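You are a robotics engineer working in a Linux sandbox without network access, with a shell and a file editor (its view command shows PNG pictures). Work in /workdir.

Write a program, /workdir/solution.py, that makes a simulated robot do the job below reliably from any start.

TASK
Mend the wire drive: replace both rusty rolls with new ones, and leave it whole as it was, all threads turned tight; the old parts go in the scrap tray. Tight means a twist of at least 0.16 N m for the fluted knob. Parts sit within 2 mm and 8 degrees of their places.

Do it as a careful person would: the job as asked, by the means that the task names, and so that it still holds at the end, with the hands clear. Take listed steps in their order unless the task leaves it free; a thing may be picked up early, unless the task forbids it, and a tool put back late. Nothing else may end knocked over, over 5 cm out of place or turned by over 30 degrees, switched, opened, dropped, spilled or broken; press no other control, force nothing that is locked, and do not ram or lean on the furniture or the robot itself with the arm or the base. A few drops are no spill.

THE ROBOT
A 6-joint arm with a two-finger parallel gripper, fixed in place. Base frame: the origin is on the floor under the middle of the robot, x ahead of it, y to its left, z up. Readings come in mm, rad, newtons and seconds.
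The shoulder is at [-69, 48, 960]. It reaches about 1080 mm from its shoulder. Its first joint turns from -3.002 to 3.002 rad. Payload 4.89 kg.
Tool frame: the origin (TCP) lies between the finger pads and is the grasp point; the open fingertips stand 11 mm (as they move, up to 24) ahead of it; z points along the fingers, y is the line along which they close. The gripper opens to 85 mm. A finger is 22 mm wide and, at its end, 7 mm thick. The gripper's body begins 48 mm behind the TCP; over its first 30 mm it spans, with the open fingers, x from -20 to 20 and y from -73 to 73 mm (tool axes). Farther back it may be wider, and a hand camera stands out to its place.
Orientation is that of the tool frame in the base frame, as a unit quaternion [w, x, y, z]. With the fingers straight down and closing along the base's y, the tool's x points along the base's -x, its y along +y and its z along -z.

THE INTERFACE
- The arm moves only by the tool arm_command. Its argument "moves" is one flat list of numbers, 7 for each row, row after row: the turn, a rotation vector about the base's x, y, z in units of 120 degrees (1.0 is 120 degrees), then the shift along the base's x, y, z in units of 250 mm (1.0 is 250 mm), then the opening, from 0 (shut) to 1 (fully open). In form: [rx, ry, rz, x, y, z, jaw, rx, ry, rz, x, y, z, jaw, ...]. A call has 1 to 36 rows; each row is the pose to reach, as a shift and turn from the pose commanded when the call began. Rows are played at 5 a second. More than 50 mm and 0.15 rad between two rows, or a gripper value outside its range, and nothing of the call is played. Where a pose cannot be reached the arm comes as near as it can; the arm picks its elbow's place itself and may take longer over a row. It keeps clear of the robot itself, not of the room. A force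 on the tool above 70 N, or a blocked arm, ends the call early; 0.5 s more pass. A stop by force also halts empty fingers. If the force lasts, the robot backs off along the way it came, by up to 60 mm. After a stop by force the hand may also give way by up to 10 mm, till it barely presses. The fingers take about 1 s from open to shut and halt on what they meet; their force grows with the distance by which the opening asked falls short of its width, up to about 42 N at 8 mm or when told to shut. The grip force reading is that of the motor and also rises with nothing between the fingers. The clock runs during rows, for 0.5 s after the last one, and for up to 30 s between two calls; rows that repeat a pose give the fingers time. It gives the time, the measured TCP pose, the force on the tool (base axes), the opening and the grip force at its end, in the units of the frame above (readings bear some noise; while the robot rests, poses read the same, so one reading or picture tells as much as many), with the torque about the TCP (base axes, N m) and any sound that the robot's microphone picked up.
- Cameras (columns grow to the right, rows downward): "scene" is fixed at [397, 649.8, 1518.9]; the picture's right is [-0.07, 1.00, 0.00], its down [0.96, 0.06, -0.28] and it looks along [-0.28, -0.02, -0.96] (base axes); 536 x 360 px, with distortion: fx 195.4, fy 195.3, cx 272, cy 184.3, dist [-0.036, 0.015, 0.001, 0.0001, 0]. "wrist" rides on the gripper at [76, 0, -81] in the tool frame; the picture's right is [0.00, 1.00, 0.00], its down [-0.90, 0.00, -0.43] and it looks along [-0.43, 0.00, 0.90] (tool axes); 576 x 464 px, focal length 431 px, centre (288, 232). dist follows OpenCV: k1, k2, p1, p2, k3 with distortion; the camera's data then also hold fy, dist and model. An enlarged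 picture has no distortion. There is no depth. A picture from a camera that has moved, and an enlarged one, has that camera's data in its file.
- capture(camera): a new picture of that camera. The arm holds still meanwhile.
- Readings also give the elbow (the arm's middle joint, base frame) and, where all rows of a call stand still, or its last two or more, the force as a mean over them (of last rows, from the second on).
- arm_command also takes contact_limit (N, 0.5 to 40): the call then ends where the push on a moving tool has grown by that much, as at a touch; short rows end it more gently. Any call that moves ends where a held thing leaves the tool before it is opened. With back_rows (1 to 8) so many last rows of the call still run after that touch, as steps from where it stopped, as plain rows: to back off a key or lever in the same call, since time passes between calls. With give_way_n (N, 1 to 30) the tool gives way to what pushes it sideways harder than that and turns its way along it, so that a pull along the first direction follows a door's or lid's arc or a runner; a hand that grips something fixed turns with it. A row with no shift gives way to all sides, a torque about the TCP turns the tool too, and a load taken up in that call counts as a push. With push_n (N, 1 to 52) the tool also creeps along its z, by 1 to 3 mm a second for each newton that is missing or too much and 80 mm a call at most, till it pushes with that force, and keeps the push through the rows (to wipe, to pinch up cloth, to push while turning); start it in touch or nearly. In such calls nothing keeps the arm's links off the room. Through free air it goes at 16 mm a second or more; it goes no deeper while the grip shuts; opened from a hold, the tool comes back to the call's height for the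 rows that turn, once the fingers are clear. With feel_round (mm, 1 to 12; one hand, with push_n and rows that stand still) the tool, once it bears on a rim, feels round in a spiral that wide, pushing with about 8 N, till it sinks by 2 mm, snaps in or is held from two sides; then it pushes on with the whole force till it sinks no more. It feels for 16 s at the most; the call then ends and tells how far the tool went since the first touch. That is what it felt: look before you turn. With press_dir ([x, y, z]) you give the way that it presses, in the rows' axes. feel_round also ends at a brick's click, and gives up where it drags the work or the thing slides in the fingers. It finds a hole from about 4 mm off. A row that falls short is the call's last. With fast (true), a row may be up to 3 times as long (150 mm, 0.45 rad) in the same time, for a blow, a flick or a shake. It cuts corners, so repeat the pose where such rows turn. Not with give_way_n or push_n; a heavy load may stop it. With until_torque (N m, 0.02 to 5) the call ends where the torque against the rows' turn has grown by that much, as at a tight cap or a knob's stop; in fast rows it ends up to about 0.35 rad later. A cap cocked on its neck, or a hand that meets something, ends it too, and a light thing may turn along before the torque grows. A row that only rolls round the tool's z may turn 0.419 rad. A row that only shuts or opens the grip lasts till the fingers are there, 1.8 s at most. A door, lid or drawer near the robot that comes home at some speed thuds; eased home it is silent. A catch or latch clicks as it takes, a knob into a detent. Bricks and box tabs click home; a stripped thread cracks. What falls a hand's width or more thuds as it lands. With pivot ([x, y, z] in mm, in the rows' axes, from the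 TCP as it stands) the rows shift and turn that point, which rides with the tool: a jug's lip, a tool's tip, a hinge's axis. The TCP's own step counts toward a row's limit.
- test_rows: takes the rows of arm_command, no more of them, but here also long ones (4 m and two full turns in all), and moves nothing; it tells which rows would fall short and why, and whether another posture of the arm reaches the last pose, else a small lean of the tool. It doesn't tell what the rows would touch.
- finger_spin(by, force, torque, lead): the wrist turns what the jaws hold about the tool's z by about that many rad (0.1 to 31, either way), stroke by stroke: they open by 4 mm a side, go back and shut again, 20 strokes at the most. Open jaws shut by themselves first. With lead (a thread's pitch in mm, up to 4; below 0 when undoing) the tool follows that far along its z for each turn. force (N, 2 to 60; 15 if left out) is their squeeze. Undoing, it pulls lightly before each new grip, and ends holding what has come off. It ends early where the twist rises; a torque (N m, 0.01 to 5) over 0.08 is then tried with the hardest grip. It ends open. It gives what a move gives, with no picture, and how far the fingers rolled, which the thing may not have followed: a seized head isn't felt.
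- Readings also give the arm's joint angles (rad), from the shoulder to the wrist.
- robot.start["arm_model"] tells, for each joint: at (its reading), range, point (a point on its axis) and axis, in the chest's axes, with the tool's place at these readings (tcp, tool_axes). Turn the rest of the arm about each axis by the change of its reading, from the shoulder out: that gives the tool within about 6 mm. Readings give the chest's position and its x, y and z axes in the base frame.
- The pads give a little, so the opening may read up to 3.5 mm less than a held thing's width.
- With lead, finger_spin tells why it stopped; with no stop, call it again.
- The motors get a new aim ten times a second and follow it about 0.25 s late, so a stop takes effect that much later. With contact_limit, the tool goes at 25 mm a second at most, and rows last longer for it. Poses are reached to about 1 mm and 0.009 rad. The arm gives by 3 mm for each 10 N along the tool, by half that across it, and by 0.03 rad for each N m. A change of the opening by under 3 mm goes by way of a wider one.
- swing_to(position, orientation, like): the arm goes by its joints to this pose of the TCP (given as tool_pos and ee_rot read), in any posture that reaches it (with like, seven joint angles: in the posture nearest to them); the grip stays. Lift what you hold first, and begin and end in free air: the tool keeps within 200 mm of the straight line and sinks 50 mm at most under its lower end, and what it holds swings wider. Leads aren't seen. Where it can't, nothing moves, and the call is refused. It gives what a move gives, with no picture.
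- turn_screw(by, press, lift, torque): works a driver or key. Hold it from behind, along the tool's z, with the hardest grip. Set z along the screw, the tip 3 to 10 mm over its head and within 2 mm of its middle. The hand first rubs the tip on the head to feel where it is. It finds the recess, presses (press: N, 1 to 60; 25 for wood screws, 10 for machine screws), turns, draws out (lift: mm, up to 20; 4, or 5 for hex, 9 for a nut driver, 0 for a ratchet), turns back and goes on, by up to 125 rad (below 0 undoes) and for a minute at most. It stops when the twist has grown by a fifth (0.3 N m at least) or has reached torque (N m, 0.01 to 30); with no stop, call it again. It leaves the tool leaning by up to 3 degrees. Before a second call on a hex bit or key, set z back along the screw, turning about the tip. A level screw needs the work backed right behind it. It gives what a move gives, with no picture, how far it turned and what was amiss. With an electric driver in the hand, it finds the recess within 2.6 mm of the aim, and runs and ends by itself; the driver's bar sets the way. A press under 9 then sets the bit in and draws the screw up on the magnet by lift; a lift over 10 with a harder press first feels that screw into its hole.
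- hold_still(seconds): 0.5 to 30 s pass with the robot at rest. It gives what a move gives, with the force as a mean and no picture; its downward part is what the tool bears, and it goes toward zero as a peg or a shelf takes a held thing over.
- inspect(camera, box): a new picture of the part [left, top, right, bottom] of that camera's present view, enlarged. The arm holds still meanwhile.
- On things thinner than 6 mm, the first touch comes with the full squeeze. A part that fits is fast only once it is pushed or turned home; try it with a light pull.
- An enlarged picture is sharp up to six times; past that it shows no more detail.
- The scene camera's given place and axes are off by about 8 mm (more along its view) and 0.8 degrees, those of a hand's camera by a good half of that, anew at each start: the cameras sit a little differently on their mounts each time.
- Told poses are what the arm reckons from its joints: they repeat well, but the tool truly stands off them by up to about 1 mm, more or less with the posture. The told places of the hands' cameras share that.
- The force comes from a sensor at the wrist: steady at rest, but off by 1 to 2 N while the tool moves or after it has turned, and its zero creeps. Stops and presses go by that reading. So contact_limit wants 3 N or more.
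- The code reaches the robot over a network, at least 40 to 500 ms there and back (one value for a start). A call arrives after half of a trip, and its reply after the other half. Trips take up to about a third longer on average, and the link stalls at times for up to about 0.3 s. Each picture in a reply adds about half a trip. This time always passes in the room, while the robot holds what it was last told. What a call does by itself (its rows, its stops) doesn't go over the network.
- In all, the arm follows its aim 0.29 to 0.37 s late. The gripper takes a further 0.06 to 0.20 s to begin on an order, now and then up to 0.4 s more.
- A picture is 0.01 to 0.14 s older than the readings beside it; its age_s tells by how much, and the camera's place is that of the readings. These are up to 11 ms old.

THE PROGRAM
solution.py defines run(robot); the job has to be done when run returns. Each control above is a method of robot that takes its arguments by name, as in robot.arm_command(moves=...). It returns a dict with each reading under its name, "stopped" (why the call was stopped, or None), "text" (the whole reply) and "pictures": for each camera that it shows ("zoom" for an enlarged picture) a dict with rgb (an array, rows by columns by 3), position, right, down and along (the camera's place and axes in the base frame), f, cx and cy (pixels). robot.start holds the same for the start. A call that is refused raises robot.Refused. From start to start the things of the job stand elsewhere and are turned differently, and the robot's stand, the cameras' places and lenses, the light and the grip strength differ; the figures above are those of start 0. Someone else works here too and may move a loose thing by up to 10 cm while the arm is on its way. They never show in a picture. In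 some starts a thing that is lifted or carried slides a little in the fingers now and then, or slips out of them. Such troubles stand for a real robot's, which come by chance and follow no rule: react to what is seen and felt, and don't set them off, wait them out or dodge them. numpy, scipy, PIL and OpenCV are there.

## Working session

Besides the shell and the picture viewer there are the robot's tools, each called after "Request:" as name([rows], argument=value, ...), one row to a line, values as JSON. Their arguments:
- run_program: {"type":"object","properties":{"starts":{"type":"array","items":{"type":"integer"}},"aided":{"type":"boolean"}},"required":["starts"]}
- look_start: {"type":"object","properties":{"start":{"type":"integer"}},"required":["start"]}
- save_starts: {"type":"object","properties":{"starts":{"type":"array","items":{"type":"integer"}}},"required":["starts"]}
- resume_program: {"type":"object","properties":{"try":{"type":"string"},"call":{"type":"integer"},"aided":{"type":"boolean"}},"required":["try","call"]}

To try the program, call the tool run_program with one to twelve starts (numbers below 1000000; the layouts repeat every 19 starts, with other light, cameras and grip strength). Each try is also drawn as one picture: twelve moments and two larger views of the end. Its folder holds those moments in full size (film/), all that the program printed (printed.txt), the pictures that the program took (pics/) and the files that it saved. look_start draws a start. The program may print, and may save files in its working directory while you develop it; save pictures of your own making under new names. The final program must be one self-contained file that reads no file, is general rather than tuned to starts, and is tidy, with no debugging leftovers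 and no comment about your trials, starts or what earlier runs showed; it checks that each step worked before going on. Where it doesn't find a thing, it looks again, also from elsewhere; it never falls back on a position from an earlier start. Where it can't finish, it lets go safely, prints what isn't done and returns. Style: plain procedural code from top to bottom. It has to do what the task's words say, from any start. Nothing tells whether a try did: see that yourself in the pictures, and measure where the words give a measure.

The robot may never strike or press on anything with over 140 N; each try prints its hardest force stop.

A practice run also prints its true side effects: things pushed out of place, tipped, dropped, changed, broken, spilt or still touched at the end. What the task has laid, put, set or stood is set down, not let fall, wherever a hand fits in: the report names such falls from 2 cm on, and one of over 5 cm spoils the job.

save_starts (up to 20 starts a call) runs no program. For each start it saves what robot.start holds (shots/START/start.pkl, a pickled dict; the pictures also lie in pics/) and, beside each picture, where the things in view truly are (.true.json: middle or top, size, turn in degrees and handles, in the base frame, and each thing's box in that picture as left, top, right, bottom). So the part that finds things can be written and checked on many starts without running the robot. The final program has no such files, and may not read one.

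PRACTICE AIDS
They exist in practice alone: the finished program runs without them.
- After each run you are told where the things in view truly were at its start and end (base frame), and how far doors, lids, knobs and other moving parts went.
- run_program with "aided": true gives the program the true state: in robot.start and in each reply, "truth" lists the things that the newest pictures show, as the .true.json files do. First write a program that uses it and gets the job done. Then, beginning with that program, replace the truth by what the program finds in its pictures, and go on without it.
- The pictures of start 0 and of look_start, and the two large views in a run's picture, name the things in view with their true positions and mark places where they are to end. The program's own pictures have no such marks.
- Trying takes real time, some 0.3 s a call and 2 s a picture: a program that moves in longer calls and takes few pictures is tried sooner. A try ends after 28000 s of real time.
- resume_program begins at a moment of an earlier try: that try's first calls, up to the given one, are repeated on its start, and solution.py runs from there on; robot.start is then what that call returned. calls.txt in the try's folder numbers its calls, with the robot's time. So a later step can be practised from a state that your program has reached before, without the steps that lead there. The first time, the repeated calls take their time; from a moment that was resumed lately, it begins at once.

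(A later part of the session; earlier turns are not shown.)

```bash
cd /workdir; cat dev/p2_vision.py
```

```text
# ---------------------------------------------------------------- pictures

def camera_of(picture, error=None):
    """Place and axes (right, down, along) of a picture's camera, the hand camera's corrected by its calibration."""
    axes = np.column_stack([picture["right"], picture["down"], picture["along"]])
    if "dist" in picture:
        return np.array(picture["position"]), axes
    error = arm.camera_error if error is None else error
    return picture["position"] + axes @ error[:3], axes @ turn(error[3:])


def lens_of(picture):
    matrix = [[picture["f"], 0, picture["cx"] - 0.5], [0, picture.get("fy", picture["f"]), picture["cy"] - 0.5], UP]
    return np.array(matrix, float), np.array(picture.get("dist", np.zeros(5)), float)


def project(picture, points):
    """Pixels at which a hand camera's picture shows these points."""
    place, axes = camera_of(picture)
    local = (points - place) @ axes
    return picture["f"] * local[..., :2] / np.maximum(local[..., 2:], 1.0) + lens_of(picture)[0][:2, 2]


def sight_lines(picture, pixels):
    """Directions of these pixels in the camera's own axes."""
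    plain = cv2.undistortPoints(np.reshape(pixels, (-1, 1, 2)).astype(float), *lens_of(picture))[:, 0]
    return np.column_stack([plain, np.ones(len(plain))])


def back_project(picture, pixels, z):
    place, axes = camera_of(picture)
    rays = sight_lines(picture, pixels) @ axes.T
    return place + rays * (z - place[2]) / np.minimum(rays[:, 2:], -1e-3)


def sample(picture, image, points, outside=np.nan, order=1):
    """Values of a one-channel image at the places where its picture shows these points."""
    pixels = project(picture, points)
    return ndimage.map_coordinates(image, [pixels[..., 1], pixels[..., 0]], order=order, cval=outside)


def snap(target=None, half=0.0):
    """A picture from the hand camera; with a target, one enlarged to about half mm on each side of it."""
    if target is None:
        return arm.robot.capture(camera="wrist")["pictures"]["wrist"]
    pos, rot = tool_pose()
    view = {**arm.camera, "position": pos + rot @ arm.camera_at, **{key: rot @ axis for key, axis in arm.mount.items()}}
    size = np.array(view["rgb"].shape[1::-1])
    reach = size * min(view["f"] * half / np.linalg.norm(target - view["position"]) / size[1], 0.45)
    middle = np.clip(project(view, target), reach, size - reach)
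    box = np.r_[middle - reach, middle + reach].round().astype(int).tolist()
    return arm.robot.inspect(camera="wrist", box=box)["pictures"]["zoom"]


def look_at(target, distance, swing=0.0, pitch=0.0, half=None):
    """A picture of the target from this distance, with open fingers; None if the arm cannot get such a view."""
    for lean in np.arange(pitch, 0.7, 0.05):
        rot = hand(outward_heading(target) + swing, lean)
        pos = target - rot @ (arm.camera_at + distance * arm.mount["along"])
        if reachable(pos, rot):
            travel((pos, rot), FULL_GAP)
            return snap(target, half) if half else snap()
    return None


def level_grid(centre, half, step):
    span = np.arange(-half, half + step / 2, step)
    return centre + np.stack(np.meshgrid(span, span, [0.0]), -1)[:, :, 0]


def colours(picture, blur=0.8):
    return cv2.split(cv2.GaussianBlur(picture["rgb"].astype(np.float32), (0, 0), blur))


def yellowness(picture):
    r, g, b = colours(picture)
    return np.minimum(2 * g - r - b, r - b) / (r + g + b + 30)


def blueness(picture):
    r, g, b = colours(picture)
    return (b - np.maximum(r, g)) / (r + g + b + 30)


def redness(picture):
    r, g, b = colours(picture)
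    return (r - g - 1.5 * np.abs(g - b)) / (r + g + b + 30)


def darkness(picture):
    r, g, _ = colours(picture)
    return -(r + g) / 510


def blackness(picture):
    channels = colours(picture)
    return -np.log(3 * np.max(channels, 0) - 2 * np.min(channels, 0) + 20) / 4


def surfaces(picture):
    """Masks of the bare bench and of the green board, leaving out the corners where the open fingers show."""
    r, g, b = colours(picture, 1.0)
    total = r + g + b + 15
    rows, columns = np.indices(r.shape)
    clear = (np.abs(columns - picture["cx"]) < 0.27 * picture["f"]) | (rows - picture["cy"] < 0.08 * picture["f"])
    wood = ((r - b) / total > 0.1) & (np.minimum(r - g, g - b) > 0.2 * (r - b)) & (yellowness(picture) < 0.05)
    return wood & clear, ((g - np.maximum(r, b)) / total > 0.04) & clear


def blobs(mask, least=12):
    """Pixel lists of the mask's connected patches."""
    labels, _ = ndimage.label(mask, np.ones((3, 3)))
    patches = [np.argwhere(labels[box] == i + 1)[:, ::-1] + [box[1].start, box[0].start]
               for i, box in enumerate(ndimage.find_objects(labels))]
    return [patch for patch in patches if len(patch) >= least]


def bounding_box(points):
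    """Middle, long side, short side and the long side's heading of level points."""
    middle, (a, b), angle = cv2.minAreaRect(points[:, :2].astype(np.float32))
    return at_height(middle, points[0, 2]), max(a, b), min(a, b), np.radians(angle + 90 * (b > a))


# ---------------------------------------------------------------- fitting outlines
# An outline has one row (x, y, z, nx, ny) for each edge point, in the thing's own axes. The thing's
# colour fades along the level normal (nx, ny).

def circle(radius, z, sign=1, facing=0.0, arc=2 * np.pi):
    angle = facing + np.arange(-arc / 2, arc / 2, 0.1)
    c, s = np.cos(angle), np.sin(angle)
    return np.column_stack([radius * c, radius * s, np.full_like(c, z), sign * c, sign * s])


def roll_outline(_):
    return np.vstack([circle(RING[1], 6), circle(RING[0], 6, -1)])


def collar_outline(facing):
    return np.vstack([circle(13.4, 3.5, 1, facing + np.pi, np.pi), circle(13.4, -3.5, 1, facing, np.pi)])


def knob_outline(facing):
    return np.vstack([circle(13.0, 6.5, 1, facing + np.pi, np.pi), circle(13.0, -7.5, 1, facing, np.pi)])


def guard_outline(_):
    rows = []
    for corners in (SIGN_CORNERS, -SIGN_CORNERS):
        for a, b in zip(corners, np.roll(corners, -1, 0)):
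            across = unit(np.array([b[1] - a[1], a[0] - b[0]]))
            rows += [[*(a + f * (b - a) + side * across * SIGN_LINE / 2), 0, *(side * across)]
                     for f in np.linspace(0.22, 0.78, 7) for side in (1, -1)]
    return np.array(rows)


def match_edges(kind, pose, picture, image, reach):
    """The outline's points that have an edge of the image within reach, and the sight lines of those edges."""
    eye = (camera_of(picture)[0] - pose[0]) @ pose[1]
    outline = kind.outline(np.arctan2(eye[1], eye[0]))
    points = pose[0] + outline[:, :3] @ pose[1].T
    normals = outline[:, 3:] @ pose[1][:, :2].T
    pixel = np.linalg.norm(eye) / picture["f"]
    shifts, half = np.linspace(-reach, reach, 61), max(pixel, reach / 15, 0.25)
    before, after = (sample(picture, image, points[:, None] + (shifts + side)[:, None] * normals[:, None])
                     for side in (-half, half))
    fade = ndimage.gaussian_filter1d(np.nan_to_num(before - after), 15 * pixel / reach, axis=1)
    best = fade.argmax(1)
    good = (fade.max(1) > kind.contrast) & (best > 0) & (best < len(shifts) - 1)
    lines = sight_lines(picture, project(picture, points + shifts[best, None] * normals))
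    return outline[good], lines[good], len(outline)


def edge_misses(pose, picture, outline, lines, error):
    place, axes = camera_of(picture, error)
    eye, rays = (place - pose[0]) @ pose[1], lines @ axes.T @ pose[1]
    hits = eye + rays * (outline[:, 2:3] - eye[2]) / rays[:, 2:]
    return np.sum((hits[:, :2] - outline[:, :2]) * outline[:, 3:], 1)


def fit(kind, guesses, pictures, freedom, reaches, axes=LEVEL, calibrate=False):
    """Fit a thing's pose to its edges in the pictures; gives the pose and the share of the outline that was found.

    There is a guess for each picture. freedom tells how far the first may be off: three shifts along the axes
    and three turns about them. With calibrate, the hand camera's error on its mount is fitted as well.
    """
    images = [kind.colour(picture) for picture in pictures]

    def unpack(x):
        step = x[:6] * freedom
        error = x[6:] * MOUNT_DOUBT if calibrate else None
        return (guesses[0][0] + axes @ step[:3], turn(axes @ step[3:]) @ guesses[0][1]), error

    def misses(x):
        pose, error = unpack(x)
        return np.concatenate([edge_misses(pose, picture, outline, lines, error)
                               for picture, (outline, lines, _) in zip(pictures, matches)])

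    def costs(x):
        miss = misses(x)
        return np.r_[miss / np.sqrt(1 + np.abs(miss) / (0.12 * reach)) / 0.5, x]

    x = np.r_[np.zeros(6), arm.camera_error / MOUNT_DOUBT] if calibrate else np.zeros(6)
    poses = guesses
    for reach in reaches:
        matches = [match_edges(kind, *view, reach) for view in zip(poses, pictures, images)]
        x = least_squares(costs, x, method="lm", xtol=1e-4, ftol=1e-5).x
        poses = [unpack(x)[0]] * len(pictures)
        if calibrate:
            arm.camera_error = unpack(x)[1]
    return poses[0], np.sum(np.abs(misses(x)) < kind.roughness) / sum(count for _, _, count in matches)


# ---------------------------------------------------------------- the kinds of part
# width: between the fingers; foot, top: its underside and top from its origin; seat: its origin's height on the drive;
# grip: the fingertips' height from its origin; probe: the opening with which its top is felt;
# levels: thresholds of its colour; contrast, roughness: how strong and how true its edges are.

GUARD = SimpleNamespace(name="guard", width=14.0, foot=52.0, top=16.0, seat=102.0, grip=3.5, probe=3.0,
                        colour=darkness, outline=guard_outline, contrast=0.05, roughness=0.7)
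KNOB = SimpleNamespace(name="knob", width=26.6, foot=8.0, top=8.0, seat=86.0, grip=-5.5, probe=6.0,
                       colour=blackness, outline=knob_outline, contrast=0.04, roughness=1.0, levels=(-1.2, -1.12))
COLLAR = SimpleNamespace(name="collar", width=27.0, foot=4.0, top=4.0, seat=74.0, grip=-2.8, probe=17.0,
                         colour=yellowness, outline=collar_outline, contrast=0.025, roughness=0.7, levels=(0.04, 0.08))
ROLL = SimpleNamespace(name="new roll", width=40.0, foot=6.0, top=6.0, seat=64.0, grip=-4.3, probe=22.0,
                       colour=blueness, outline=roll_outline, contrast=0.015, roughness=0.7, levels=(0.035, 0.09))
RUSTY = SimpleNamespace(**{**vars(ROLL), "name": "rusty roll", "colour": blackness, "levels": (-1.2, -1.12)})


# ---------------------------------------------------------------- finding things in pictures

def spot_guard(picture, z):
    """Best match of the guard's two warning signs on the level z: its score and the guard's pose."""
    yellow = yellowness(picture) > 0.09
    best = 0.0, None
    for patch in blobs(yellow, 600):
        middle, long_side, _, _ = bounding_box(back_project(picture, patch, z))
        if not 70 < long_side < 220:
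            continue
        grid = level_grid(middle, 95, 1.0)
        light = -sample(picture, darkness(picture), grid, 0.0)
        around = ndimage.grey_closing(light, 5)
        lines = (around - light) / (around + 0.05) * ndimage.maximum_filter(sample(picture, yellow, grid, 0, 0), 5)
        for heading in np.radians(np.arange(0, 180, 2)):
            corners = SIGN_CORNERS @ turn(heading * UP)[:2, :2].T
            template = np.zeros((113, 113), np.uint8)
            cv2.polylines(template, np.round(16 * (56 + np.array([corners, -corners]))).astype(np.int32),
                          True, 255, 1, cv2.LINE_AA, 4)
            scores = cv2.matchTemplate(lines.astype(np.float32) + 0.02,
                                       cv2.GaussianBlur(template.astype(np.float32), (0, 0), 0.8), cv2.TM_CCORR_NORMED)
            _, score, _, (column, row) = cv2.minMaxLoc(scores)
            if score > best[0]:
                best = score, (grid[row + 56, column + 56], turn(heading * UP))
    return best


def see_guard(picture, heights):
    """The guard's pose if the picture shows it with its top near one of these heights."""
    score, pose = max((spot_guard(picture, z) for z in heights), key=lambda match: match[0])
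    if score < 0.45:
        return None
    pose, share = fit(GUARD, [pose], [picture], [6, 6, 15, 0.01, 0.01, 0.06], (2.5, 2, 1.2))
    return pose if share > 0.7 else None


def same_way_round(pose, other):
    """The guard looks alike from both ends: give its pose the way round that is nearer to the other."""
    return pose if pose[1][:, 0] @ other[1][:, 0] > 0 else (pose[0], pose[1] @ turn(np.pi * UP))


def over_drive(point):
    x, y, _ = (point - job.drive[0]) @ job.drive[1]
    return DRIVE_BLOCKS[0][0] < x < DRIVE_BLOCKS[0][1] and abs(y) < DRIVE_BLOCKS[0][3]


def see_parts(kind, picture):
    """Poses of the parts of one kind that a picture shows, on the bench or on the drive."""
    if kind is GUARD:
        pose = see_guard(picture, job.bench + np.linspace(GUARD.foot, GUARD.seat + 15, 6))
        return [pose] if pose else []
    image, found = kind.colour(picture), []
    for patch, floor in product([patch for level in kind.levels for patch in blobs(image > level, 30)], (4, 60)):
        z = job.bench + floor + kind.foot
        middle, long_side, short_side, _ = bounding_box(back_project(picture, patch, z))
        sized = 0.65 < long_side / kind.width < 1.9 and 0.45 < short_side / kind.width < 1.3
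        if sized and (floor < PLATE_TOP or over_drive(middle)):
            lean = 0.4 if kind.outline is roll_outline else 0.1
            found.append(fit(kind, [(middle, LEVEL)], [picture], [8, 8, 8, lean, lean, 0], (7, 4, 2)))
    poses = []
    for pose, share in sorted(found, key=lambda match: -match[1]):
        if share > 0.55 and all(np.linalg.norm(pose[0] - other[0]) > 12 for other in poses):
            poses.append(pose)
    return poses


def see_tray(picture):
    """The scrap tray's pose, x along its short side, if the picture shows the whole of it."""
    for patch in blobs(redness(picture) > 0.15, 2000):
        middle, long_side, short_side, heading = bounding_box(back_project(picture, patch, job.bench + 0.8 * TRAY_RIM))
        if 150 < long_side < 190 and 110 < short_side < 150:
            across = outward_heading(middle) + wrap(heading + np.pi / 2 - outward_heading(middle), np.pi)
            return at_height(middle, job.bench), turn(across * UP)
    return None
```

```bash
cd /workdir; cat dev/p3_find.py
```

```text
# ---------------------------------------------------------------- finding things on the bench

def on_drive(x, y, z=0.0):
    return job.drive[0] + job.drive[1] @ [x, y, z]


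def places_for_the_drive():
    """Where to look for the drive: at yellow patches in the scene picture, then all round the robot's front."""
    picture = arm.robot.capture(camera="scene")["pictures"]["scene"]
    z = USUAL_BENCH + GUARD.seat
    strength, places = yellowness(picture), []
    for patch in blobs(strength > 0.1, 15):
        middle, long_side, _, _ = bounding_box(back_project(picture, patch, z - 15))
        if 50 < long_side < 300 and 350 < flat_distance(middle, arm.base) < 950:
            places.append((strength[patch[:, 1], patch[:, 0]].sum(), at_height(middle, z)))
    sweep = [at_height(arm.base + turn(angle * UP) @ [650, 0, 0], z) for angle in np.arange(-1.4, 1.8, 0.35)]
    return [place for _, place in sorted(places, key=lambda entry: -entry[0])[:3]] + sweep


def find_guard_on_drive():
    for place in places_for_the_drive():
        while abs(swing := wrap(outward_heading(place) - outward_heading(arm.pos))) > 1.3:
            round_base = turn(np.sign(swing) * 0.8 * UP)
            move((arm.base + round_base @ (arm.pos - arm.base), round_base @ arm.rot))
        picture = look_at(place, 320)
        pose = picture and see_guard(picture, place[2] + np.arange(-60, 61, 15))
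        if pose:
            return pose, picture
    raise Mishap("the wire drive was not found")


def measure_drive():
    """Find the drive, calibrate the hand camera on the guard's warning signs and feel the guard's height."""
    job.bench = USUAL_BENCH
    guard, first = find_guard_on_drive()
    motor = np.array([[x, y, -50] for x in range(90, 150, 10) for y in (-10, 0, 10)])
    ends = [guard, (guard[0], guard[1] @ turn(np.pi * UP))]
    guard = max(ends, key=lambda end: sample(first, darkness(first), end[0] + motor @ end[1].T, -0.25).mean())
    job.bench = guard[0][2] - GUARD.seat
    outward = outward_heading(guard[0])
    aside = wrap(turn_vector(guard[1])[2] + np.pi / 2 - outward, np.pi)
    pictures = [first]
    for swing in (None, np.clip(aside - np.sign(aside) * np.pi, -2.6, 2.6), aside):
        if swing is not None:
            travel((guard[0] + 62 * UP, hand(outward + swing)))
        picture = look_at(guard[0], 200, pitch=-0.4) if swing is None else snap()
        seen = picture and see_guard(picture, guard[0][2] + np.array([-8, 0, 8]))
        if seen:
            guesses = [(guard[0], turn(turn_vector(guard[1]) * UP))] * len(pictures) + [same_way_round(seen, guard)]
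            pictures.append(picture)
            guard, _ = fit(GUARD, guesses, pictures, [20, 20, 30, 0, 0, 0.1], (1.2, 1), calibrate=True)
    job.work = hand(outward + wrap(turn_vector(guard[1])[2] + np.pi / 2 - outward, np.pi))
    job.bench = guard[0][2] - GUARD.seat
    felt = feel_top(GUARD, guard[0])
    guesses = [(guard[0] + felt * UP, guard[1])] + [guard] * (len(pictures) - 1)
    guard, share = fit(GUARD, guesses, pictures, [20, 20, 0, 0, 0, 0.1], (1.2, 1), calibrate=True)
    print(".drive", guard[0].round(2), felt, share, arm.camera_error.round(3))
    if len(pictures) < 4 or share < 0.8 or abs(felt) > 3.5:
        arm.camera_error = np.zeros(6)
        raise Mishap("the views of the guard do not agree")
    job.bench = guard[0][2] - GUARD.seat
    job.drive = at_height(guard[0], job.bench), guard[1]


def bench_places():
    """Points from which the hand camera covers the bench round the drive, the likeliest first."""
    return [on_drive(x, y) for x, y in ((-90, -170), (-150, 40), (-20, 170), (-50, 340), (110, 300), (-20, 520),
                                        (-240, 280), (-240, -120), (-120, -400), (90, -250))]


def survey_bench():
    """Note the bare bench, the tray and the new rolls."""
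    job.grid = level_grid(job.drive[0], 500, 4.0)
    job.bare = np.zeros(job.grid.shape[:2], bool)
    job.tray, rolls = None, []
    for count, place in enumerate(bench_places()):
        if count >= 3 and job.tray and len(rolls) >= 2:
            break
        picture = look_at(place, 400, pitch=-0.25)
        if picture:
            job.bare |= sample(picture, ndimage.binary_opening(surfaces(picture)[0], iterations=2), job.grid, 0, 0)
            job.tray = job.tray or see_tray(picture)
            for pose in see_parts(ROLL, picture):
                if pose[0][2] < job.bench + 40 and all(flat_distance(pose[0], other[0]) > 25 for other in rolls):
                    rolls.append(pose)
    print(".survey", job.tray and job.tray[0], [r[0].round(1) for r in rolls])
    if not job.tray or len(rolls) < 2:
        raise Mishap("the scrap tray or a new roll was not found")
    return rolls


def is_another(part, pose):
    """Whether a sighting is the drive's pinion or some other part whose place is known."""
    known = [other.pose[0] for other in job.parts if other is not part and other.kind is part.kind and not other.lost]
    return any(np.linalg.norm((pose[0] - place) * [1, 1, 0.5]) < 14 for place in known + [on_drive(0, 0, 55)])


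def close_look(part, rough):
    """Measure a part from two sides; gives its pose and the pictures, or None."""
    kind, views = part.kind, []
    for swing in (0.6, -0.6, 1.5, -1.5):
        picture = look_at(rough[0], 260, swing, half=None if kind is GUARD else 75)
        seen = [pose for pose in (see_parts(kind, picture) if picture else [])
                if flat_distance(pose[0], rough[0]) < 30 and not is_another(part, pose)]
        if seen:
            rough = same_way_round(min(seen, key=lambda pose: np.linalg.norm(pose[0] - rough[0])), rough)
            views.append((rough, picture))
        if len(views) == 2:
            guesses, pictures = zip(*views)
            pose, share = fit(kind, guesses, pictures, [10, 10, 20, 0.6, 0.6, 0.1 * (kind is GUARD)], (2, 1.5, 1.2))
            print(".close", kind.name, pose[0].round(1), np.degrees(np.arccos(pose[1][2, 2])).round(1), share)
            return (settled(kind, pose), pictures) if share > 0.55 else None
        if swing < 0 and not views:
            break
    return None


def settled(kind, pose):
    """A part that is seen nearly flat on the bench or the board does lie flat on it."""
    for floor in (0, BOARD_TOP):
        z = job.bench + floor + kind.foot
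        lean = lean_of(pose[1][:, 2])
        if abs(pose[0][2] - z) < 2 and np.linalg.norm(lean) < (0.2 if kind in (KNOB, COLLAR) else 0.05):
            return at_height(pose[0], z), turn(-lean) @ pose[1]
    return pose


def locate(part):
    """Find a loose part: where it was last, round that place, then all over the bench. Notes what lies near it."""
    last = at_height(part.pose[0], job.bench)
    ring = [last + turn(angle * UP) @ [150, 0, 0] for angle in outward_heading(last) + np.pi / 2 * np.arange(1, 5)]
    result = None if part.lost else close_look(part, part.pose)
    for place in [last] + ring + bench_places():
        if result:
            break
        picture = look_at(place, 380, pitch=-0.25)
        seen = [pose for pose in (see_parts(part.kind, picture) if picture else []) if not is_another(part, pose)]
        for pose in sorted(seen, key=lambda pose: flat_distance(pose[0], last))[:3]:
            result = result or close_look(part, same_way_round(pose, part.pose))
    if not result:
        raise LookupError(f"the {part.kind.name} was not found")
    part.pose, part.lost = result[0], False
    part.near = relief(part, result[1])


# ---------------------------------------------------------------- room for the fingers

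def relief(part, pictures):
    """Points on top of what lies round a part: each column is as high as no picture sees the ground through it."""
    grid = level_grid(at_height(part.pose[0], job.bench), 60, 1.5)
    height, solid = np.zeros(grid.shape[:2]), np.ones(grid.shape[:2], bool)
    masks = [surfaces(picture) for picture in pictures]
    for z in np.arange(0, 27, 2.0):
        for picture, (wood, green) in zip(pictures, masks):
            ground = wood if z <= BOARD_TOP else ndimage.binary_closing(wood | green, iterations=3)
            solid &= ~sample(picture, ground, grid + z * UP, 0, 0)
        height[solid] = z
    points = (grid + height[..., None] * UP).reshape(-1, 3)
    local = (points - part.pose[0]) @ part.pose[1]
    own = np.minimum(flat_distance(local, 0), flat_distance(points, part.pose[0])) < part.kind.width / 2 + 3
    return points[~own]


def block_top(pose, x0, x1, y0, y1, z):
    spans = [np.linspace(a, b, int((b - a) / 4) + 2) for a, b in ((x0, x1), (y0, y1))]
    return pose[0] + np.stack(np.meshgrid(*spans, [z]), -1).reshape(-1, 3) @ pose[1].T


def known_obstacles(part):
    """Points on top of the drive, the tray's rim and the other parts."""
    tops = [block_top(job.drive, *block) for block in DRIVE_BLOCKS]
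    tops += [block_top(job.drive, -5, 5, y - 5, y + 5, STUD_TOP) for y in (-SHAFT_OFFSET, SHAFT_OFFSET)
             if flat_distance(on_drive(0, y), part.pose[0]) > 8]
    tops += [block_top(job.tray, *rim, TRAY_RIM)
             for rim in ((-60, -58, -80, 80), (58, 60, -80, 80), (-60, 60, -80, -78), (-60, 60, 78, 80))]
    for other in job.parts:
        if other is not part and not other.lost:
            x, y = (29, 60) if other.kind is GUARD else (0.4 * other.kind.width,) * 2
            tops.append(block_top(other.pose, -x, x, -y, y, other.kind.top))
    return np.vstack(tops)


def clearance(pos, rot, width, gap, points):
    """Least room between the points and the hand, as it comes along its z to this pose and shuts to the width."""
    x, y, z = ((points - pos) @ rot).T
    tip, side = tip_ahead(width), gap / 2
    room = 10.0
    for front, x0, x1, y0, y1 in ((tip + 0.7, -11, 11, width / 2, side + 8), (tip - 4, -11, 11, width / 2, side + 13),
                                  (tip - 15, -14, 14, width / 2, side + 20), (tip - 35, -19, 19, 0, side + 36),
                                  (tip - 55, -20, 20, 0, 73), (-78, -42, 42, 0, 60), (-60, 40, 105, 0, 25)):
        level = z < front
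        if level.any():
            apart = np.max([x0 - x[level], x[level] - x1, y0 - np.abs(y[level]), np.abs(y[level]) - y1], 0)
            room = min(room, apart.min() - 0.02 * np.sum(apart < 0))
    return room


def grasp_at(kind, pose, rot, higher=0.0):
    """The tool pose with this rotation that has the shut fingertips at the part's grip height."""
    return pose[0] + (kind.grip + higher) * pose[1][:, 2] - tip_ahead(kind.width) * rot[:, 2], rot


def plan_grasp(part):
    """The grasp (tool pose and opening) that has room, is within reach and holds the part best."""
    kind, (centre, axes) = part.kind, part.pose
    tall = known_obstacles(part)
    tall = tall[flat_distance(tall, centre) < 150]
    points = np.vstack([tall, part.near]) if kind is not GUARD else tall
    above = tall[tall[:, 2] > centre[2] + 12]
    headings = np.radians([90, -90] if kind is GUARD else np.arange(0, 360, 10))
    pitches = [0.0] if kind is GUARD else np.radians([0, 9, -9, 18, -18, 26, -26, 33, -33])
    options = []
    for heading, pitch, higher, spare in product(headings, pitches, (0, 1.5, 3), (14, 8, 5)):
        lift = higher + 11 * abs(np.sin(pitch))
        if kind.grip + lift < kind.top - 3.5:
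            options.append((7 * abs(pitch) + 0.8 * higher + 12 / spare, heading, pitch, lift, kind.width + spare))
    best, best_score = None, -np.inf
    for cost, heading, pitch, lift, gap in sorted(options):
        if 5 - cost <= best_score:
            break
        pos, rot = grasp_at(kind, part.pose, axes @ hand(heading, pitch), lift)
        back = -22 * rot[:, 2]
        if not (reachable(pos, rot) and reachable(at_height(pos + back, job.bench + TRAVEL), rot)):
            continue
        room = min(clearance(pos, rot, kind.width, gap, points),
                   flat_distance(above, centre + back).min(initial=99) - kind.width / 2 + 2)
        tried = sum(np.linalg.norm(turn_vector(rot @ other.T)) < 0.4 for other in part.blocked)
        score = (min(room, 5) + 2 * min(room - 1, 0) - cost - 4 * tried
                 - 0.3 * abs(posture(pos, rot)[1] - posture(pos, job.work)[1]))
        if score > best_score:
            best, best_score = (pos, rot, gap), score
            note = (round(room, 1), np.degrees([heading, pitch]).round(), round(lift, 1), gap)
    if best is None:
        raise LookupError(f"the {kind.name} lies out of reach")
    print(".plan", kind.name, note)
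    return best


def free_spot(part):
    """A bare place on the bench in front of the drive where the part can wait."""
    guard = part.kind is GUARD
    room = ndimage.distance_transform_edt(job.bare) * 4.0
    for other in job.parts:
        if other is not part and not other.seated:
            room = np.minimum(room, flat_distance(job.grid, other.pose[0]) - (67 if other.kind is GUARD else 15))
    cost = flat_distance(job.grid, on_drive(-180, -180) if guard else on_drive(-140, 0))
    cost += 20 * np.maximum((95 if guard else 65) - room, 0)
    for index in np.argsort(cost, axis=None)[:3000]:
        spot = job.grid.reshape(-1, 3)[index]
        if reachable(spot + 25 * UP, job.work):
            return spot
    raise LookupError("there is no room on the bench")
```

```bash
cd /workdir; cat dev/p4_task.py; cat dev/harness.py dev/build.sh dev/util.py dev/tile.py
```

```text
# ---------------------------------------------------------------- picking up and setting down

def feel_top(kind, origin):
    """Touch the top of a part that should have its origin here; gives how much higher it stands."""
    touch = origin + (kind.top + tip_ahead(kind.probe)) * UP
    above = at_height(touch, max(touch[2] + 10, job.bench + STUD_TOP + 2 * kind.top + tip_ahead(kind.probe) + 3))
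    if flat_distance(arm.pos, above) > 20:
        travel((above, job.work))
    move((at_height(arm.pos, max(arm.pos[2], above[2])), arm.rot))
    move((above, hand(heading_and_lean(arm.rot)[0])), gap=kind.probe, step=15)
    creep(touch - 5 * UP, slow=10)
    higher = tool_pose()[0][2] - touch[2]
    move((above, arm.rot))
    print(".felt", kind.name, round(higher, 2))
    return higher


def look_in_hand():
    """Measure how the held part sits in the fingers; gives its pose, or None if it cannot be made out."""
    kind, expected = arm.held.kind, carried_pose()
    picture = snap() if kind is GUARD else snap(expected[0], kind.width / 2 + 12)
    rot = tool_pose()[1]
    best, best_share = None, 0.4
    for slide in (0, 4, -4, 8, -8):
        guess = expected[0] + slide * rot[:, 0], expected[1]
        pose, share = fit(kind, [guess], [picture], [4, 1, 1.5, 0.005, 0.1, 0.005], (3, 2, 1.2, 1), axes=rot)
        if share > best_share + 0.03:
            best, best_share = pose, share
        if best_share > 0.75:
            break
    if best:
        print(".hand", kind.name, best[0].round(2), "moved", ((best[0] - expected[0]) @ rot).round(2), np.degrees(turn_vector(best[1] @ expected[1].T) @ rot).round(1), round(best_share, 2))
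        note_in_hand(arm.held, best)
    return best


def take_from_drive(part):
    """Grip a part that sits on the drive and draw it straight up."""
    kind = part.kind
    pos, rot = grasp_at(kind, part.pose, job.work)
    travel((pos + (kind.top - kind.grip + 6) * UP, rot), kind.width + 12)
    if creep(pos, slow=0):
        set_gap(0)
    if arm.gap or not gripped(part):
        part.seated, part.lost = False, True
        raise Mishap(f"the {kind.name} was not gripped on the drive")
    note_in_hand(part, part.pose)
    look_in_hand()
    draw_off(part)


def draw_off(part):
    part.seated = False
    clear = job.bench + STUD_TOP + (6 if part.kind is GUARD else 3)
    if not creep(arm.pos + (clear - (carried_pose()[0][2] - part.kind.foot)) * UP, limit=20, slow=0):
        release().lost = True
        raise Mishap(f"the {part.kind.name} does not come off")


def take_from_bench(part):
    """Pick up a loose part, with a last look from just above it."""
    kind = part.kind
    if part.lost or part.near is None:
        locate(part)
    pos, rot, gap = plan_grasp(part)
    travel((pos - 22 * rot[:, 2], rot), gap)
    picture = snap() if kind is GUARD else snap(part.pose[0], kind.width / 2 + 15)
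    pose, share = fit(kind, [part.pose], [picture], [4, 4, 0, 0, 0, 0], (3, 2, 1.2))
    print(".confirm", kind.name, (pose[0] - part.pose[0]).round(2), round(share, 2))
    if share < 0.45 or flat_distance(pose[0], part.pose[0]) > 3:
        part.lost = True
        raise Mishap(f"the {kind.name} is no longer where it was")
    pos, part.pose = pos + pose[0] - part.pose[0], pose
    if not creep(pos, limit=4, slow=0) and np.linalg.norm(arm.pos - pos) > 2:
        part.blocked.append(rot)
    else:
        set_gap(0)
    part.near = None
    if arm.gap or not gripped(part):
        set_gap(gap)
        move((arm.pos - 22 * rot[:, 2], rot))
        raise Mishap(f"the {kind.name} was not gripped")
    note_in_hand(part, (pose[0] + rot[:, 1] * (rot[:, 1] @ (tool_pose()[0] - pose[0])), pose[1]))
    move((arm.pos - 22 * rot[:, 2], rot), step=8)


def pick(part):
    if part.lost and part.kind is not GUARD and flat_distance(part.pose[0], part.home[0]) < 5:
        part.pose, part.seated, part.lost = resting_pose(part), True, False
    if part.seated:
        take_from_drive(part)
    else:
        take_from_bench(part)


def resting_pose(part):
    """Where a part comes to rest when it is put on the drive; a knob still has its thread before it."""
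    return part.home[0] + (THREAD_LENGTH if part.kind is KNOB else 0) * UP, part.home[1]


def tool_for(target, rot):
    """The tool pose, turned about like rot, that holds the carried part upright at the target."""
    rot = turn(-lean_of(rot @ arm.in_hand[1][:, 2])) @ rot
    return target - rot @ arm.in_hand[0], rot


def release():
    part = let_go_of()
    set_gap(part.kind.width + 9)
    return part


def set_down(target, rot, start):
    """Lower the held part from start mm over the target till it bears; gives how far over the target that was."""
    pos, rot = tool_for(target, rot)
    move((pos + start * UP, rot), step=25)
    creep(pos - 5 * UP, limit=4, slow=10)
    return tool_pose()[0][2] - pos[2]


def park(part):
    """Stand the held part on a bare place of the bench."""
    kind = part.kind
    spot = free_spot(part)
    travel(tool_for(spot + (kind.foot + 115) * UP, job.work))
    if kind is not GUARD:
        picture = snap(spot, 40)
        if sample(picture, surfaces(picture)[0], level_grid(spot, 24, 2.0), 1, 0).mean() < 0.9:
            job.bare &= flat_distance(job.grid, spot) > 20
            raise Mishap("the place on the bench is not bare")
    look_in_hand()
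    if set_down(spot + kind.foot * UP, job.work, 20) > 7:
        job.bare &= flat_distance(job.grid, spot) > 20
        raise Mishap(f"the {kind.name} met something over the bench")
    release()
    part.pose, part.near = (at_height(part.pose[0], job.bench + kind.foot), part.pose[1]), np.empty((0, 3))


def in_tray(point):
    x, y, z = (point - job.tray[0]) @ job.tray[1]
    return abs(x) < 48 and abs(y) < 68 and z < TRAY_RIM


def find_tray():
    """Look for the tray from over its last place, then from higher up and from round about."""
    for x, y, z in ((10, 0, 160), (30, 0, 290), (30, 110, 290), (30, -110, 290), (-80, 0, 290), (120, 0, 290)):
        pose = job.tray[0] + job.tray[1] @ [x, y, z], job.tray[1] @ FINGERS_DOWN
        if reachable(*pose):
            travel(pose)
            tray = see_tray(snap())
            if tray:
                print(".tray", tray[0].round(1), np.degrees(turn_vector(tray[1])[2]).round(1))
                job.tray = tray
                return
    raise LookupError("the scrap tray was not found")


def scrap(part):
    """Lay the held roll in the tray, beside the other one, and see that it lies there."""
    find_tray()
    target = job.tray[0] + job.tray[1] @ [22 * part.side, 14 * part.side, TRAY_FLOOR + RUSTY.foot]
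    rot = job.tray[1] @ FINGERS_DOWN
    travel(tool_for(target + 110 * UP, rot))
    if set_down(target, rot, TRAY_RIM + 8) > 20:
        raise Mishap("the rusty roll met the tray's rim")
    release()
    find_tray()
    picture = snap(part.pose[0], 60)
    print(".scrapped", [(p[0].round(1), in_tray(p[0])) for p in see_parts(RUSTY, picture)])
    if not in_tray(part.pose[0]):
        part.lost = True
        raise Mishap("the rusty roll is not in the tray")


# ---------------------------------------------------------------- work on the drive

def unscrew(knob):
    """Undo a knob stroke by stroke till a light pull lifts it. The hand's place on the way gives the shaft's axis."""
    pos, rot = grasp_at(KNOB, knob.pose, job.work)
    travel((pos + 20 * UP, rot), KNOB.width + 10)
    if not creep(pos, slow=0):
        raise Mishap("the fingers do not fit round the knob")
    axis = []
    for _ in range(12):
        roll_to(arm.roll_limit)
        set_gap(0)
        if not gripped(knob):
            raise Mishap("the knob was not gripped")
        rise = PITCH * arm.roll_limit / np.pi
        roll_to(-arm.roll_limit, rise)
        knob.pose = knob.pose[0] + rise * UP, LEVEL
        before = tool_pose()[0]
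        axis.append(before)
        play([(arm.pos + pull * UP, arm.rot, 0) for pull in (1.5, 3, 3)])
        if tool_pose()[0][2] - before[2] > 1.8:
            break
        play([(at_height(np.mean(axis, 0), before[2]), arm.rot, gap) for gap in (0, KNOB.width + 9)])
    else:
        raise LookupError("the knob does not come off")
    print(".axis", (np.mean(axis, 0) - knob.home[0])[:2].round(2), np.std(axis, 0).round(2), len(axis))
    for part in job.parts:
        if part.side == knob.side:
            part.home = at_height(np.mean(axis + [knob.home[0]], 0), part.home[0][2]), LEVEL
            part.pose = part.home if part.seated else part.pose
    note_in_hand(knob, (tool_pose()[0] - (tip_ahead(KNOB.width) + KNOB.grip) * UP, LEVEL))
    draw_off(knob)


def put_on(part):
    """Lower the held part on to its place on the drive, searching round it if it catches, and let go."""
    kind, target = part.kind, resting_pose(part)[0]
    start = job.bench + STUD_TOP + (12 if kind is GUARD else 8) + kind.foot - target[2]
    travel(tool_for(target + (start + 6) * UP, job.work))
    for x, y in ((0, 0), (0, 0), (0, 1.5), (0, -1.5), (1.2, 0), (-1.2, 0), (0, 3), (0, -3)):
        seen = look_in_hand()
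        if not seen and (x, y) == (0, 0):
            print(".unseen")
        short = set_down(target + job.drive[1] @ [x, y, 0], job.work, start)
        if 1 < short < (10 if kind is GUARD else 4) or (kind is ROLL and 1 < short < 17):
            pushed = arm.pos[2]
            creep(arm.pos - (short + 3) * UP, limit=10)
            short -= pushed - arm.pos[2]
        print(".short", kind.name, round(short, 2))
        if short < (2.8 if kind is KNOB else 4):
            release()
            part.pose, part.seated = resting_pose(part), True
            return
        creep(arm.pos + (start - short) * UP, limit=20, slow=0)
    park(part)
    raise Mishap(f"the {kind.name} does not go on")


def seat(part):
    """Put a roll, a collar or the guard on, and feel that it is all the way down."""
    put_on(part)
    if abs(feel_top(part.kind, part.home[0])) > 1.5:
        part.seated, part.lost = False, True
        raise Mishap(f"the {part.kind.name} does not sit at its height")


def run_down(knob):
    """Spin the knob down with a grip so light that the fingers slide once it is home. True when it is."""
    drop = PITCH * arm.roll_limit / np.pi
    height = grasp_at(KNOB, resting_pose(knob), FINGERS_DOWN)[0][2]
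    lowest = height - THREAD_LENGTH + drop
    move((at_height(knob.home[0], height), job.work), step=3)
    for stroke in range(12):
        angle, free = arm.reading["joint angles"][6], arm.reading["torque"][2]
        roll_to(-arm.roll_limit)
        drift = (free - arm.reading["torque"][2]) * 2 * arm.roll_limit / max(angle + arm.roll_limit, 1.0)
        set_gap(KNOB.width - 1.9)
        play([(arm.pos - (1.6 if stroke < 2 else 0.8) * UP, arm.rot, arm.gap)])
        stopped = not roll_to(arm.roll_limit, until_torque=0.14 + max(drift, 0))
        loaded = arm.reading["torque"][2]
        height = max(height - drop, lowest)
        set_gap(KNOB.width + 9)
        print(".stroke", stroke, stopped, round(drift, 2), round(loaded - arm.reading["torque"][2], 2))
        if (stopped or loaded - arm.reading["torque"][2] > 0.07 or stroke > 6) and tighten(knob, height):
            return True
        move((at_height(knob.home[0], height), hand(heading_and_lean(arm.rot)[0])))
    return False


def tighten(knob, height):
    """Turn on in small steps with the full grip. True if the twist, read against the open hand, was enough."""
    move((at_height(knob.home[0], height), hand(heading_and_lean(arm.rot)[0])))
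    roll_to(min(arm.reading["joint angles"][6], 1.0))
    zero = twist()
    set_gap(0)
    for step in range(20):
        felt = arm.reading["torque"][2] - zero
        if felt > TIGHT or (step >= 4 and felt < 0.1):
            break
        play([(arm.pos, turn(-np.clip(0.6 * (TIGHT - felt), 0.04, 0.1) * UP) @ arm.rot, 0)] * 2)
    loaded = twist()
    set_gap(KNOB.width + 9)
    reached = loaded - twist()
    print(".tight", round(reached, 3))
    return reached > 0.2


def screw_on(knob):
    """Put a knob on its stud, turn it tight and feel that it has gone all the way down."""
    put_on(knob)
    tight = run_down(knob)
    higher = feel_top(KNOB, knob.home[0])
    if tight and abs(higher) < 1.5:
        return
    if -1.5 < higher < THREAD_LENGTH + 2:
        knob.pose = knob.home[0] + higher * UP, LEVEL
        unscrew(knob)
    else:
        knob.seated, knob.lost = False, True
    raise Mishap("the knob did not turn tight")


def close_guard(guard):
    """Put the guard back and see that it sits as it did."""
    seat(guard)
    travel((guard.home[0] + 62 * UP, job.work), FULL_GAP)
    pose, share = fit(GUARD, [guard.home], [snap()], [4, 4, 0, 0.05, 0.05, 0.05], (3, 2, 1.2))
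    print(".guard", (pose[0] - guard.home[0]).round(2), turn_vector(pose[1] @ guard.home[1].T).round(3), share)
    if share < 0.7 or flat_distance(pose[0], guard.home[0]) > 1.8 or np.linalg.norm(turn_vector(pose[1] @ guard.home[1].T)) > 0.05:
        guard.seated, guard.lost = False, True
        raise Mishap("the guard sits askew")


# ---------------------------------------------------------------- the job

def persist(step, *arguments):
    """Do a step, and again after a mishap."""
    for _ in range(8):
        try:
            return step(*arguments)
        except Mishap as mishap:
            print(f"Trying again: {mishap}.")
            if not arm.held:
                back_off()
    raise LookupError("too many tries failed")


def back_off():
    """Free the fingers and raise the hand."""
    if arm.gap < arm.reading["finger_gap"] + 1:
        set_gap(min(arm.reading["finger_gap"] + 8, FULL_GAP))
    move((at_height(arm.pos, max(arm.pos[2], job.bench + TRAVEL + 20)), arm.rot), step=20)


def bring(part, put):
    if part.kind is RUSTY and part.lost and not over_drive(part.pose[0]):
        find_tray()
        locate(part)
        if in_tray(part.pose[0]):
            return
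    if not arm.held:
        pick(part)
    put(part)


def take_knob_off(knob):
    if knob.seated and not arm.held:
        unscrew(knob)
    bring(knob, park)


def add_part(kind, side, pose=None):
    """Book a part with its home on the drive; without a pose of its own it sits there."""
    home = on_drive(0, side * SHAFT_OFFSET, kind.seat), job.drive[1]
    job.parts.append(SimpleNamespace(kind=kind, side=side, home=home, pose=pose or home, seated=pose is None,
                                     lost=False, near=None, blocked=[]))
    return job.parts[-1]


def list_steps(new_rolls):
    guard = add_part(GUARD, 0)
    knobs, collars, rusty = ([add_part(kind, side) for side in (-1, 1)] for kind in (KNOB, COLLAR, RUSTY))
    rolls = [add_part(ROLL, side, pose) for side, pose in zip((-1, 1), new_rolls)]
    return ([("take the guard off", bring, guard, park)]
            + [("take a knob off", take_knob_off, knob) for knob in knobs]
            + [("take a collar off", bring, collar, park) for collar in collars]
            + [("scrap a rusty roll", bring, roll, scrap) for roll in rusty]
            + [("fit a new roll", bring, roll, seat) for roll in rolls]
            + [("put a collar back", bring, collar, seat) for collar in collars]
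            + [("screw a knob tight", bring, knob, screw_on) for knob in knobs]
            + [("put the guard back", bring, guard, close_guard)])


def leave_safely():
    """Set down what the hand still holds and lift the hand clear."""
    try:
        if arm.held:
            persist(park, arm.held)
        back_off()
    except (Mishap, LookupError, arm.robot.Refused) as trouble:
        print(f"The hand could not be cleared: {trouble}.")


def run(robot):
    set_up_arm(robot)
    steps = [("the whole job",)]
    try:
        persist(measure_drive)
        steps = list_steps(persist(survey_bench))
        while steps:
            print(".step", steps[0][0], arm.reading["t"])
            persist(*steps[0][1:])
            steps.pop(0)
        move((arm.pos + 80 * UP, arm.rot))
        print("Done: both rolls are new, the knobs are tight and the guard is back on.")
    except (Mishap, LookupError, robot.Refused) as trouble:
        print(f"Stopped, since {trouble}. Not done: {', '.join(step[0] for step in steps)}.")
        leave_safely()


# ---- development harness
import pickle as _pk, builtins as _b, time as _time, traceback as _tb
_run = run
class _Spy:
    def __init__(self, robot):
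        self.r = robot; self.start = robot.start; self.Refused = robot.Refused; self.n = 0; self.last = robot.start
        self.log = open('log.txt', 'w', buffering=1); self.truth = robot.start.get('truth')
    def __getattr__(self, name):
        def call(**kw):
            r = getattr(self.r, name)(**kw); self.n += 1
            who = '>'.join(f.name for f in _tb.extract_stack()[:-1] if f.filename == __file__ and f.name not in ('run', 'play', '<listcomp>', '<lambda>'))
            if r.get('pictures') and 'tool_pos' not in r:
                p = dict(list(r['pictures'].values())[0]); self.truth = r.get('truth')
                p.update(truth=r.get('truth'), who=who, camera=kw.get('camera'), reading={k: v for k, v in self.last.items() if k not in ('pictures', 'truth', 'text')}, err=arm.camera_error.copy())
                p['png'] = cv2.imencode('.png', p.pop('rgb'))[1]
                _pk.dump(p, open('v%03d.pkl' % self.n, 'wb'))
                self.log.write('%d %s PIC\n' % (self.n, who))
            elif 'tool_pos' in r:
                self.last = r
                extra = [l[:48] for l in r['text'].split('\n') if not l.startswith(('t:','tool_pos','ee_rot','contact_force','torque','finger_gap','grip_force','joint','elbow','chest','mean force'))]
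                w, x, y, z = r['ee_rot']; h, l = heading_and_lean(Rotation.from_quat([x, y, z, w]).as_matrix())
                self.log.write('%d %s t%.0f %s h%.0f l%.0f F%s Tz%s g%s %s\n' % (self.n, who, r['t'], r['tool_pos'], np.degrees(h), np.degrees(np.linalg.norm(l)), r['contact_force'], r['torque'][2], r['finger_gap'], ' | '.join(extra)))
            return r
        return call
def run(robot):
    global print, SPY
    SPY = _Spy(robot)
    def print(*a):
        SPY.log.write('# ' + ' '.join(str(v) for v in a) + '\n')
        if not str(a[0]).startswith('.'): _b.print(*a)
    t0 = _time.time()
    try:
        _run(SPY)
    finally:
        _b.print('real %.0f s, cpu %.0f s' % (_time.time() - t0, _time.process_time()))
cd /workdir; cat dev/p0_head.py dev/p1_motion.py dev/p2_vision.py dev/p3_find.py dev/p4_task.py > dev/all.py; cat dev/all.py $1 dev/harness.py > solution.py; python3 -m py_compile solution.py
import pickle, cv2, numpy as np, glob, os
def load(f):
    p = pickle.load(open(f, 'rb'))
    if 'png' in p: p['rgb'] = cv2.imdecode(p['png'], 1)
    return p
def sheet(out, ims, cols, w, labels=None, rot=True, h=None):
    h = h or int(w*464/576); L = []
    for n, i in enumerate(ims):
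        if i.ndim == 2: i = np.dstack([i]*3)
        i = i[:, :, ::-1]
        if rot: i = i[::-1, ::-1]
        k = min(w/i.shape[1], h/i.shape[0])
        i = cv2.resize(np.ascontiguousarray(i), None, fx=k, fy=k, interpolation=cv2.INTER_AREA if k < 1 else cv2.INTER_CUBIC)
        c = np.zeros((h, w, 3), np.uint8); c[:i.shape[0], :i.shape[1]] = i[:h, :w]
        if labels: cv2.putText(c, str(labels[n]), (2, 12), 0, 0.4, (0, 255, 255), 1)
        L.append(c)
    while len(L) % cols: L.append(L[0]*0)
    cv2.imwrite(out, np.vstack([np.hstack(L[i:i+cols]) for i in range(0, len(L), cols)]))
import sys; sys.path.insert(0,'/workdir/dev')
from util import *
fs=sys.argv[5:]
sheet(sys.argv[1],[load(f)['rgb'] if f.endswith('.pkl') else cv2.imread(f)[:,:,::-1] for f in fs],int(sys.argv[2]),int(sys.argv[3]),[f.replace('runs/','')[:-4] for f in fs],int(sys.argv[4]))
```

```bash
cd /workdir; bash dev/build.sh; ls runs | tail -3; nproc
```

```text
009_start7
009_start8
009_start9
2
```

Request:
run_program(starts=[4,6,9], aided=true)

```text
start 4: the program ran to its end; ended at 767 s after 424 calls; force stops 0; side effects: none; picture: runs/010_start4/film.png
truly, at the start (base frame, mm): new roll middle [419.0, 481.0, 746.0], turned -6.0 degrees; new roll middle [457.0, 400.0, 746.0], turned -112.0 degrees; brass collar middle [535.0, 338.0, 814.0], turned -90.0 degrees; roll guard middle [535.0, 370.0, 824.0], turned -90.0 degrees; rusty roll middle [535.0, 338.0, 804.0], turned -90.0 degrees; roll scrap top [540.0, 140.0, 744.0], turned -90.0 degrees; scrap tray middle [540.0, 140.0, 757.0], turned -90.0 degrees; leaflet middle [859.0, 388.0, 873.0], turned -84.0 degrees
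truly, at the end (base frame, mm): new roll middle [535.0, 402.0, 804.0], turned 14.0 degrees; brass collar middle [535.0, 402.0, 814.0], turned -92.0 degrees; fluted knob middle [535.0, 402.0, 826.0], turned -31.0 degrees; roll guard middle [535.0, 370.0, 824.0], turned -90.0 degrees; scrap tray middle [540.0, 140.0, 757.0], turned -90.0 degrees; green roll board middle [590.0, 609.0, 752.0], turned -90.0 degrees; leaflet middle [859.0, 388.0, 873.0], turned -84.0 degrees
Done: both rolls are new, the knobs are tight and the guard is back on.
real 718 s, cpu 7 s

start 6: the program ran to its end; ended at 840 s after 474 calls; force stops 0; side effects: none; picture: runs/010_start6/film.png
truly, at the start (base frame, mm): new roll middle [493.0, -322.0, 746.0], turned 56.0 degrees; new roll middle [614.0, -107.0, 761.0], turned -35.0 degrees; roll guard middle [585.0, -280.0, 824.0], turned -90.0 degrees; roll scrap top [590.0, -510.0, 744.0], turned -90.0 degrees; green roll board middle [604.0, -41.0, 752.0], turned -102.0 degrees
truly, at the end (base frame, mm): new roll middle [585.0, -312.0, 804.0], turned -15.0 degrees; brass collar middle [585.0, -248.0, 814.0], turned -90.0 degrees; new roll middle [585.0, -248.0, 804.0], turned -94.0 degrees; brass collar middle [585.0, -311.0, 814.0], turned -92.0 degrees; fluted knob middle [585.0, -248.0, 826.0], turned 124.0 degrees; fluted knob middle [585.0, -312.0, 826.0], turned 168.0 degrees; roll guard middle [585.0, -280.0, 824.0], turned -90.0 degrees; rusty roll middle [613.0, -496.0, 750.0], turned 0.0 degrees; rusty roll middle [569.0, -524.0, 750.0], turned 0.0 degrees; roll scrap top [590.0, -510.0, 744.0], turned -90.0 degrees; scrap tray middle [590.0, -510.0, 757.0], turned -90.0 degrees; green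 roll board middle [604.0, -41.0, 752.0], turned -102.0 degrees; leaflet middle [892.0, -312.0, 873.0], turned -103.0 degrees
Trying again: the new roll is no longer where it was.
Done: both rolls are new, the knobs are tight and the guard is back on.
real 829 s, cpu 8 s

start 9: the program ran to its end; ended at 936 s after 518 calls; force stops 0; side effects: none; picture: runs/010_start9/film.png
truly, at the start (base frame, mm): new roll middle [699.0, -78.0, 746.0], turned 32.0 degrees; new roll middle [743.0, 9.0, 746.0], turned -3.0 degrees; roll guard middle [711.0, -187.0, 824.0], turned -135.0 degrees; roll scrap top [552.0, -354.0, 744.0], turned -135.0 degrees; scrap tray middle [552.0, -354.0, 757.0], turned -135.0 degrees
truly, at the end (base frame, mm): brass collar middle [733.0, -165.0, 814.0], turned -91.0 degrees; new roll middle [733.0, -164.0, 804.0], turned 12.0 degrees; fluted knob middle [733.0, -165.0, 826.0], turned -126.0 degrees; roll guard middle [711.0, -187.0, 824.0], turned -135.0 degrees; rusty roll middle [577.0, -360.0, 750.0], turned 135.0 degrees; roll scrap top [552.0, -354.0, 744.0], turned -135.0 degrees; scrap tray middle [552.0, -354.0, 757.0], turned -135.0 degrees; green roll board middle [919.0, -57.0, 752.0], turned -135.0 degrees; leaflet middle [979.0, -430.0, 873.0], turned -132.0 degrees
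Trying again: the knob is no longer where it was.
Done: both rolls are new, the knobs are tight and the guard is back on.
real 909 s, cpu 8 s
```

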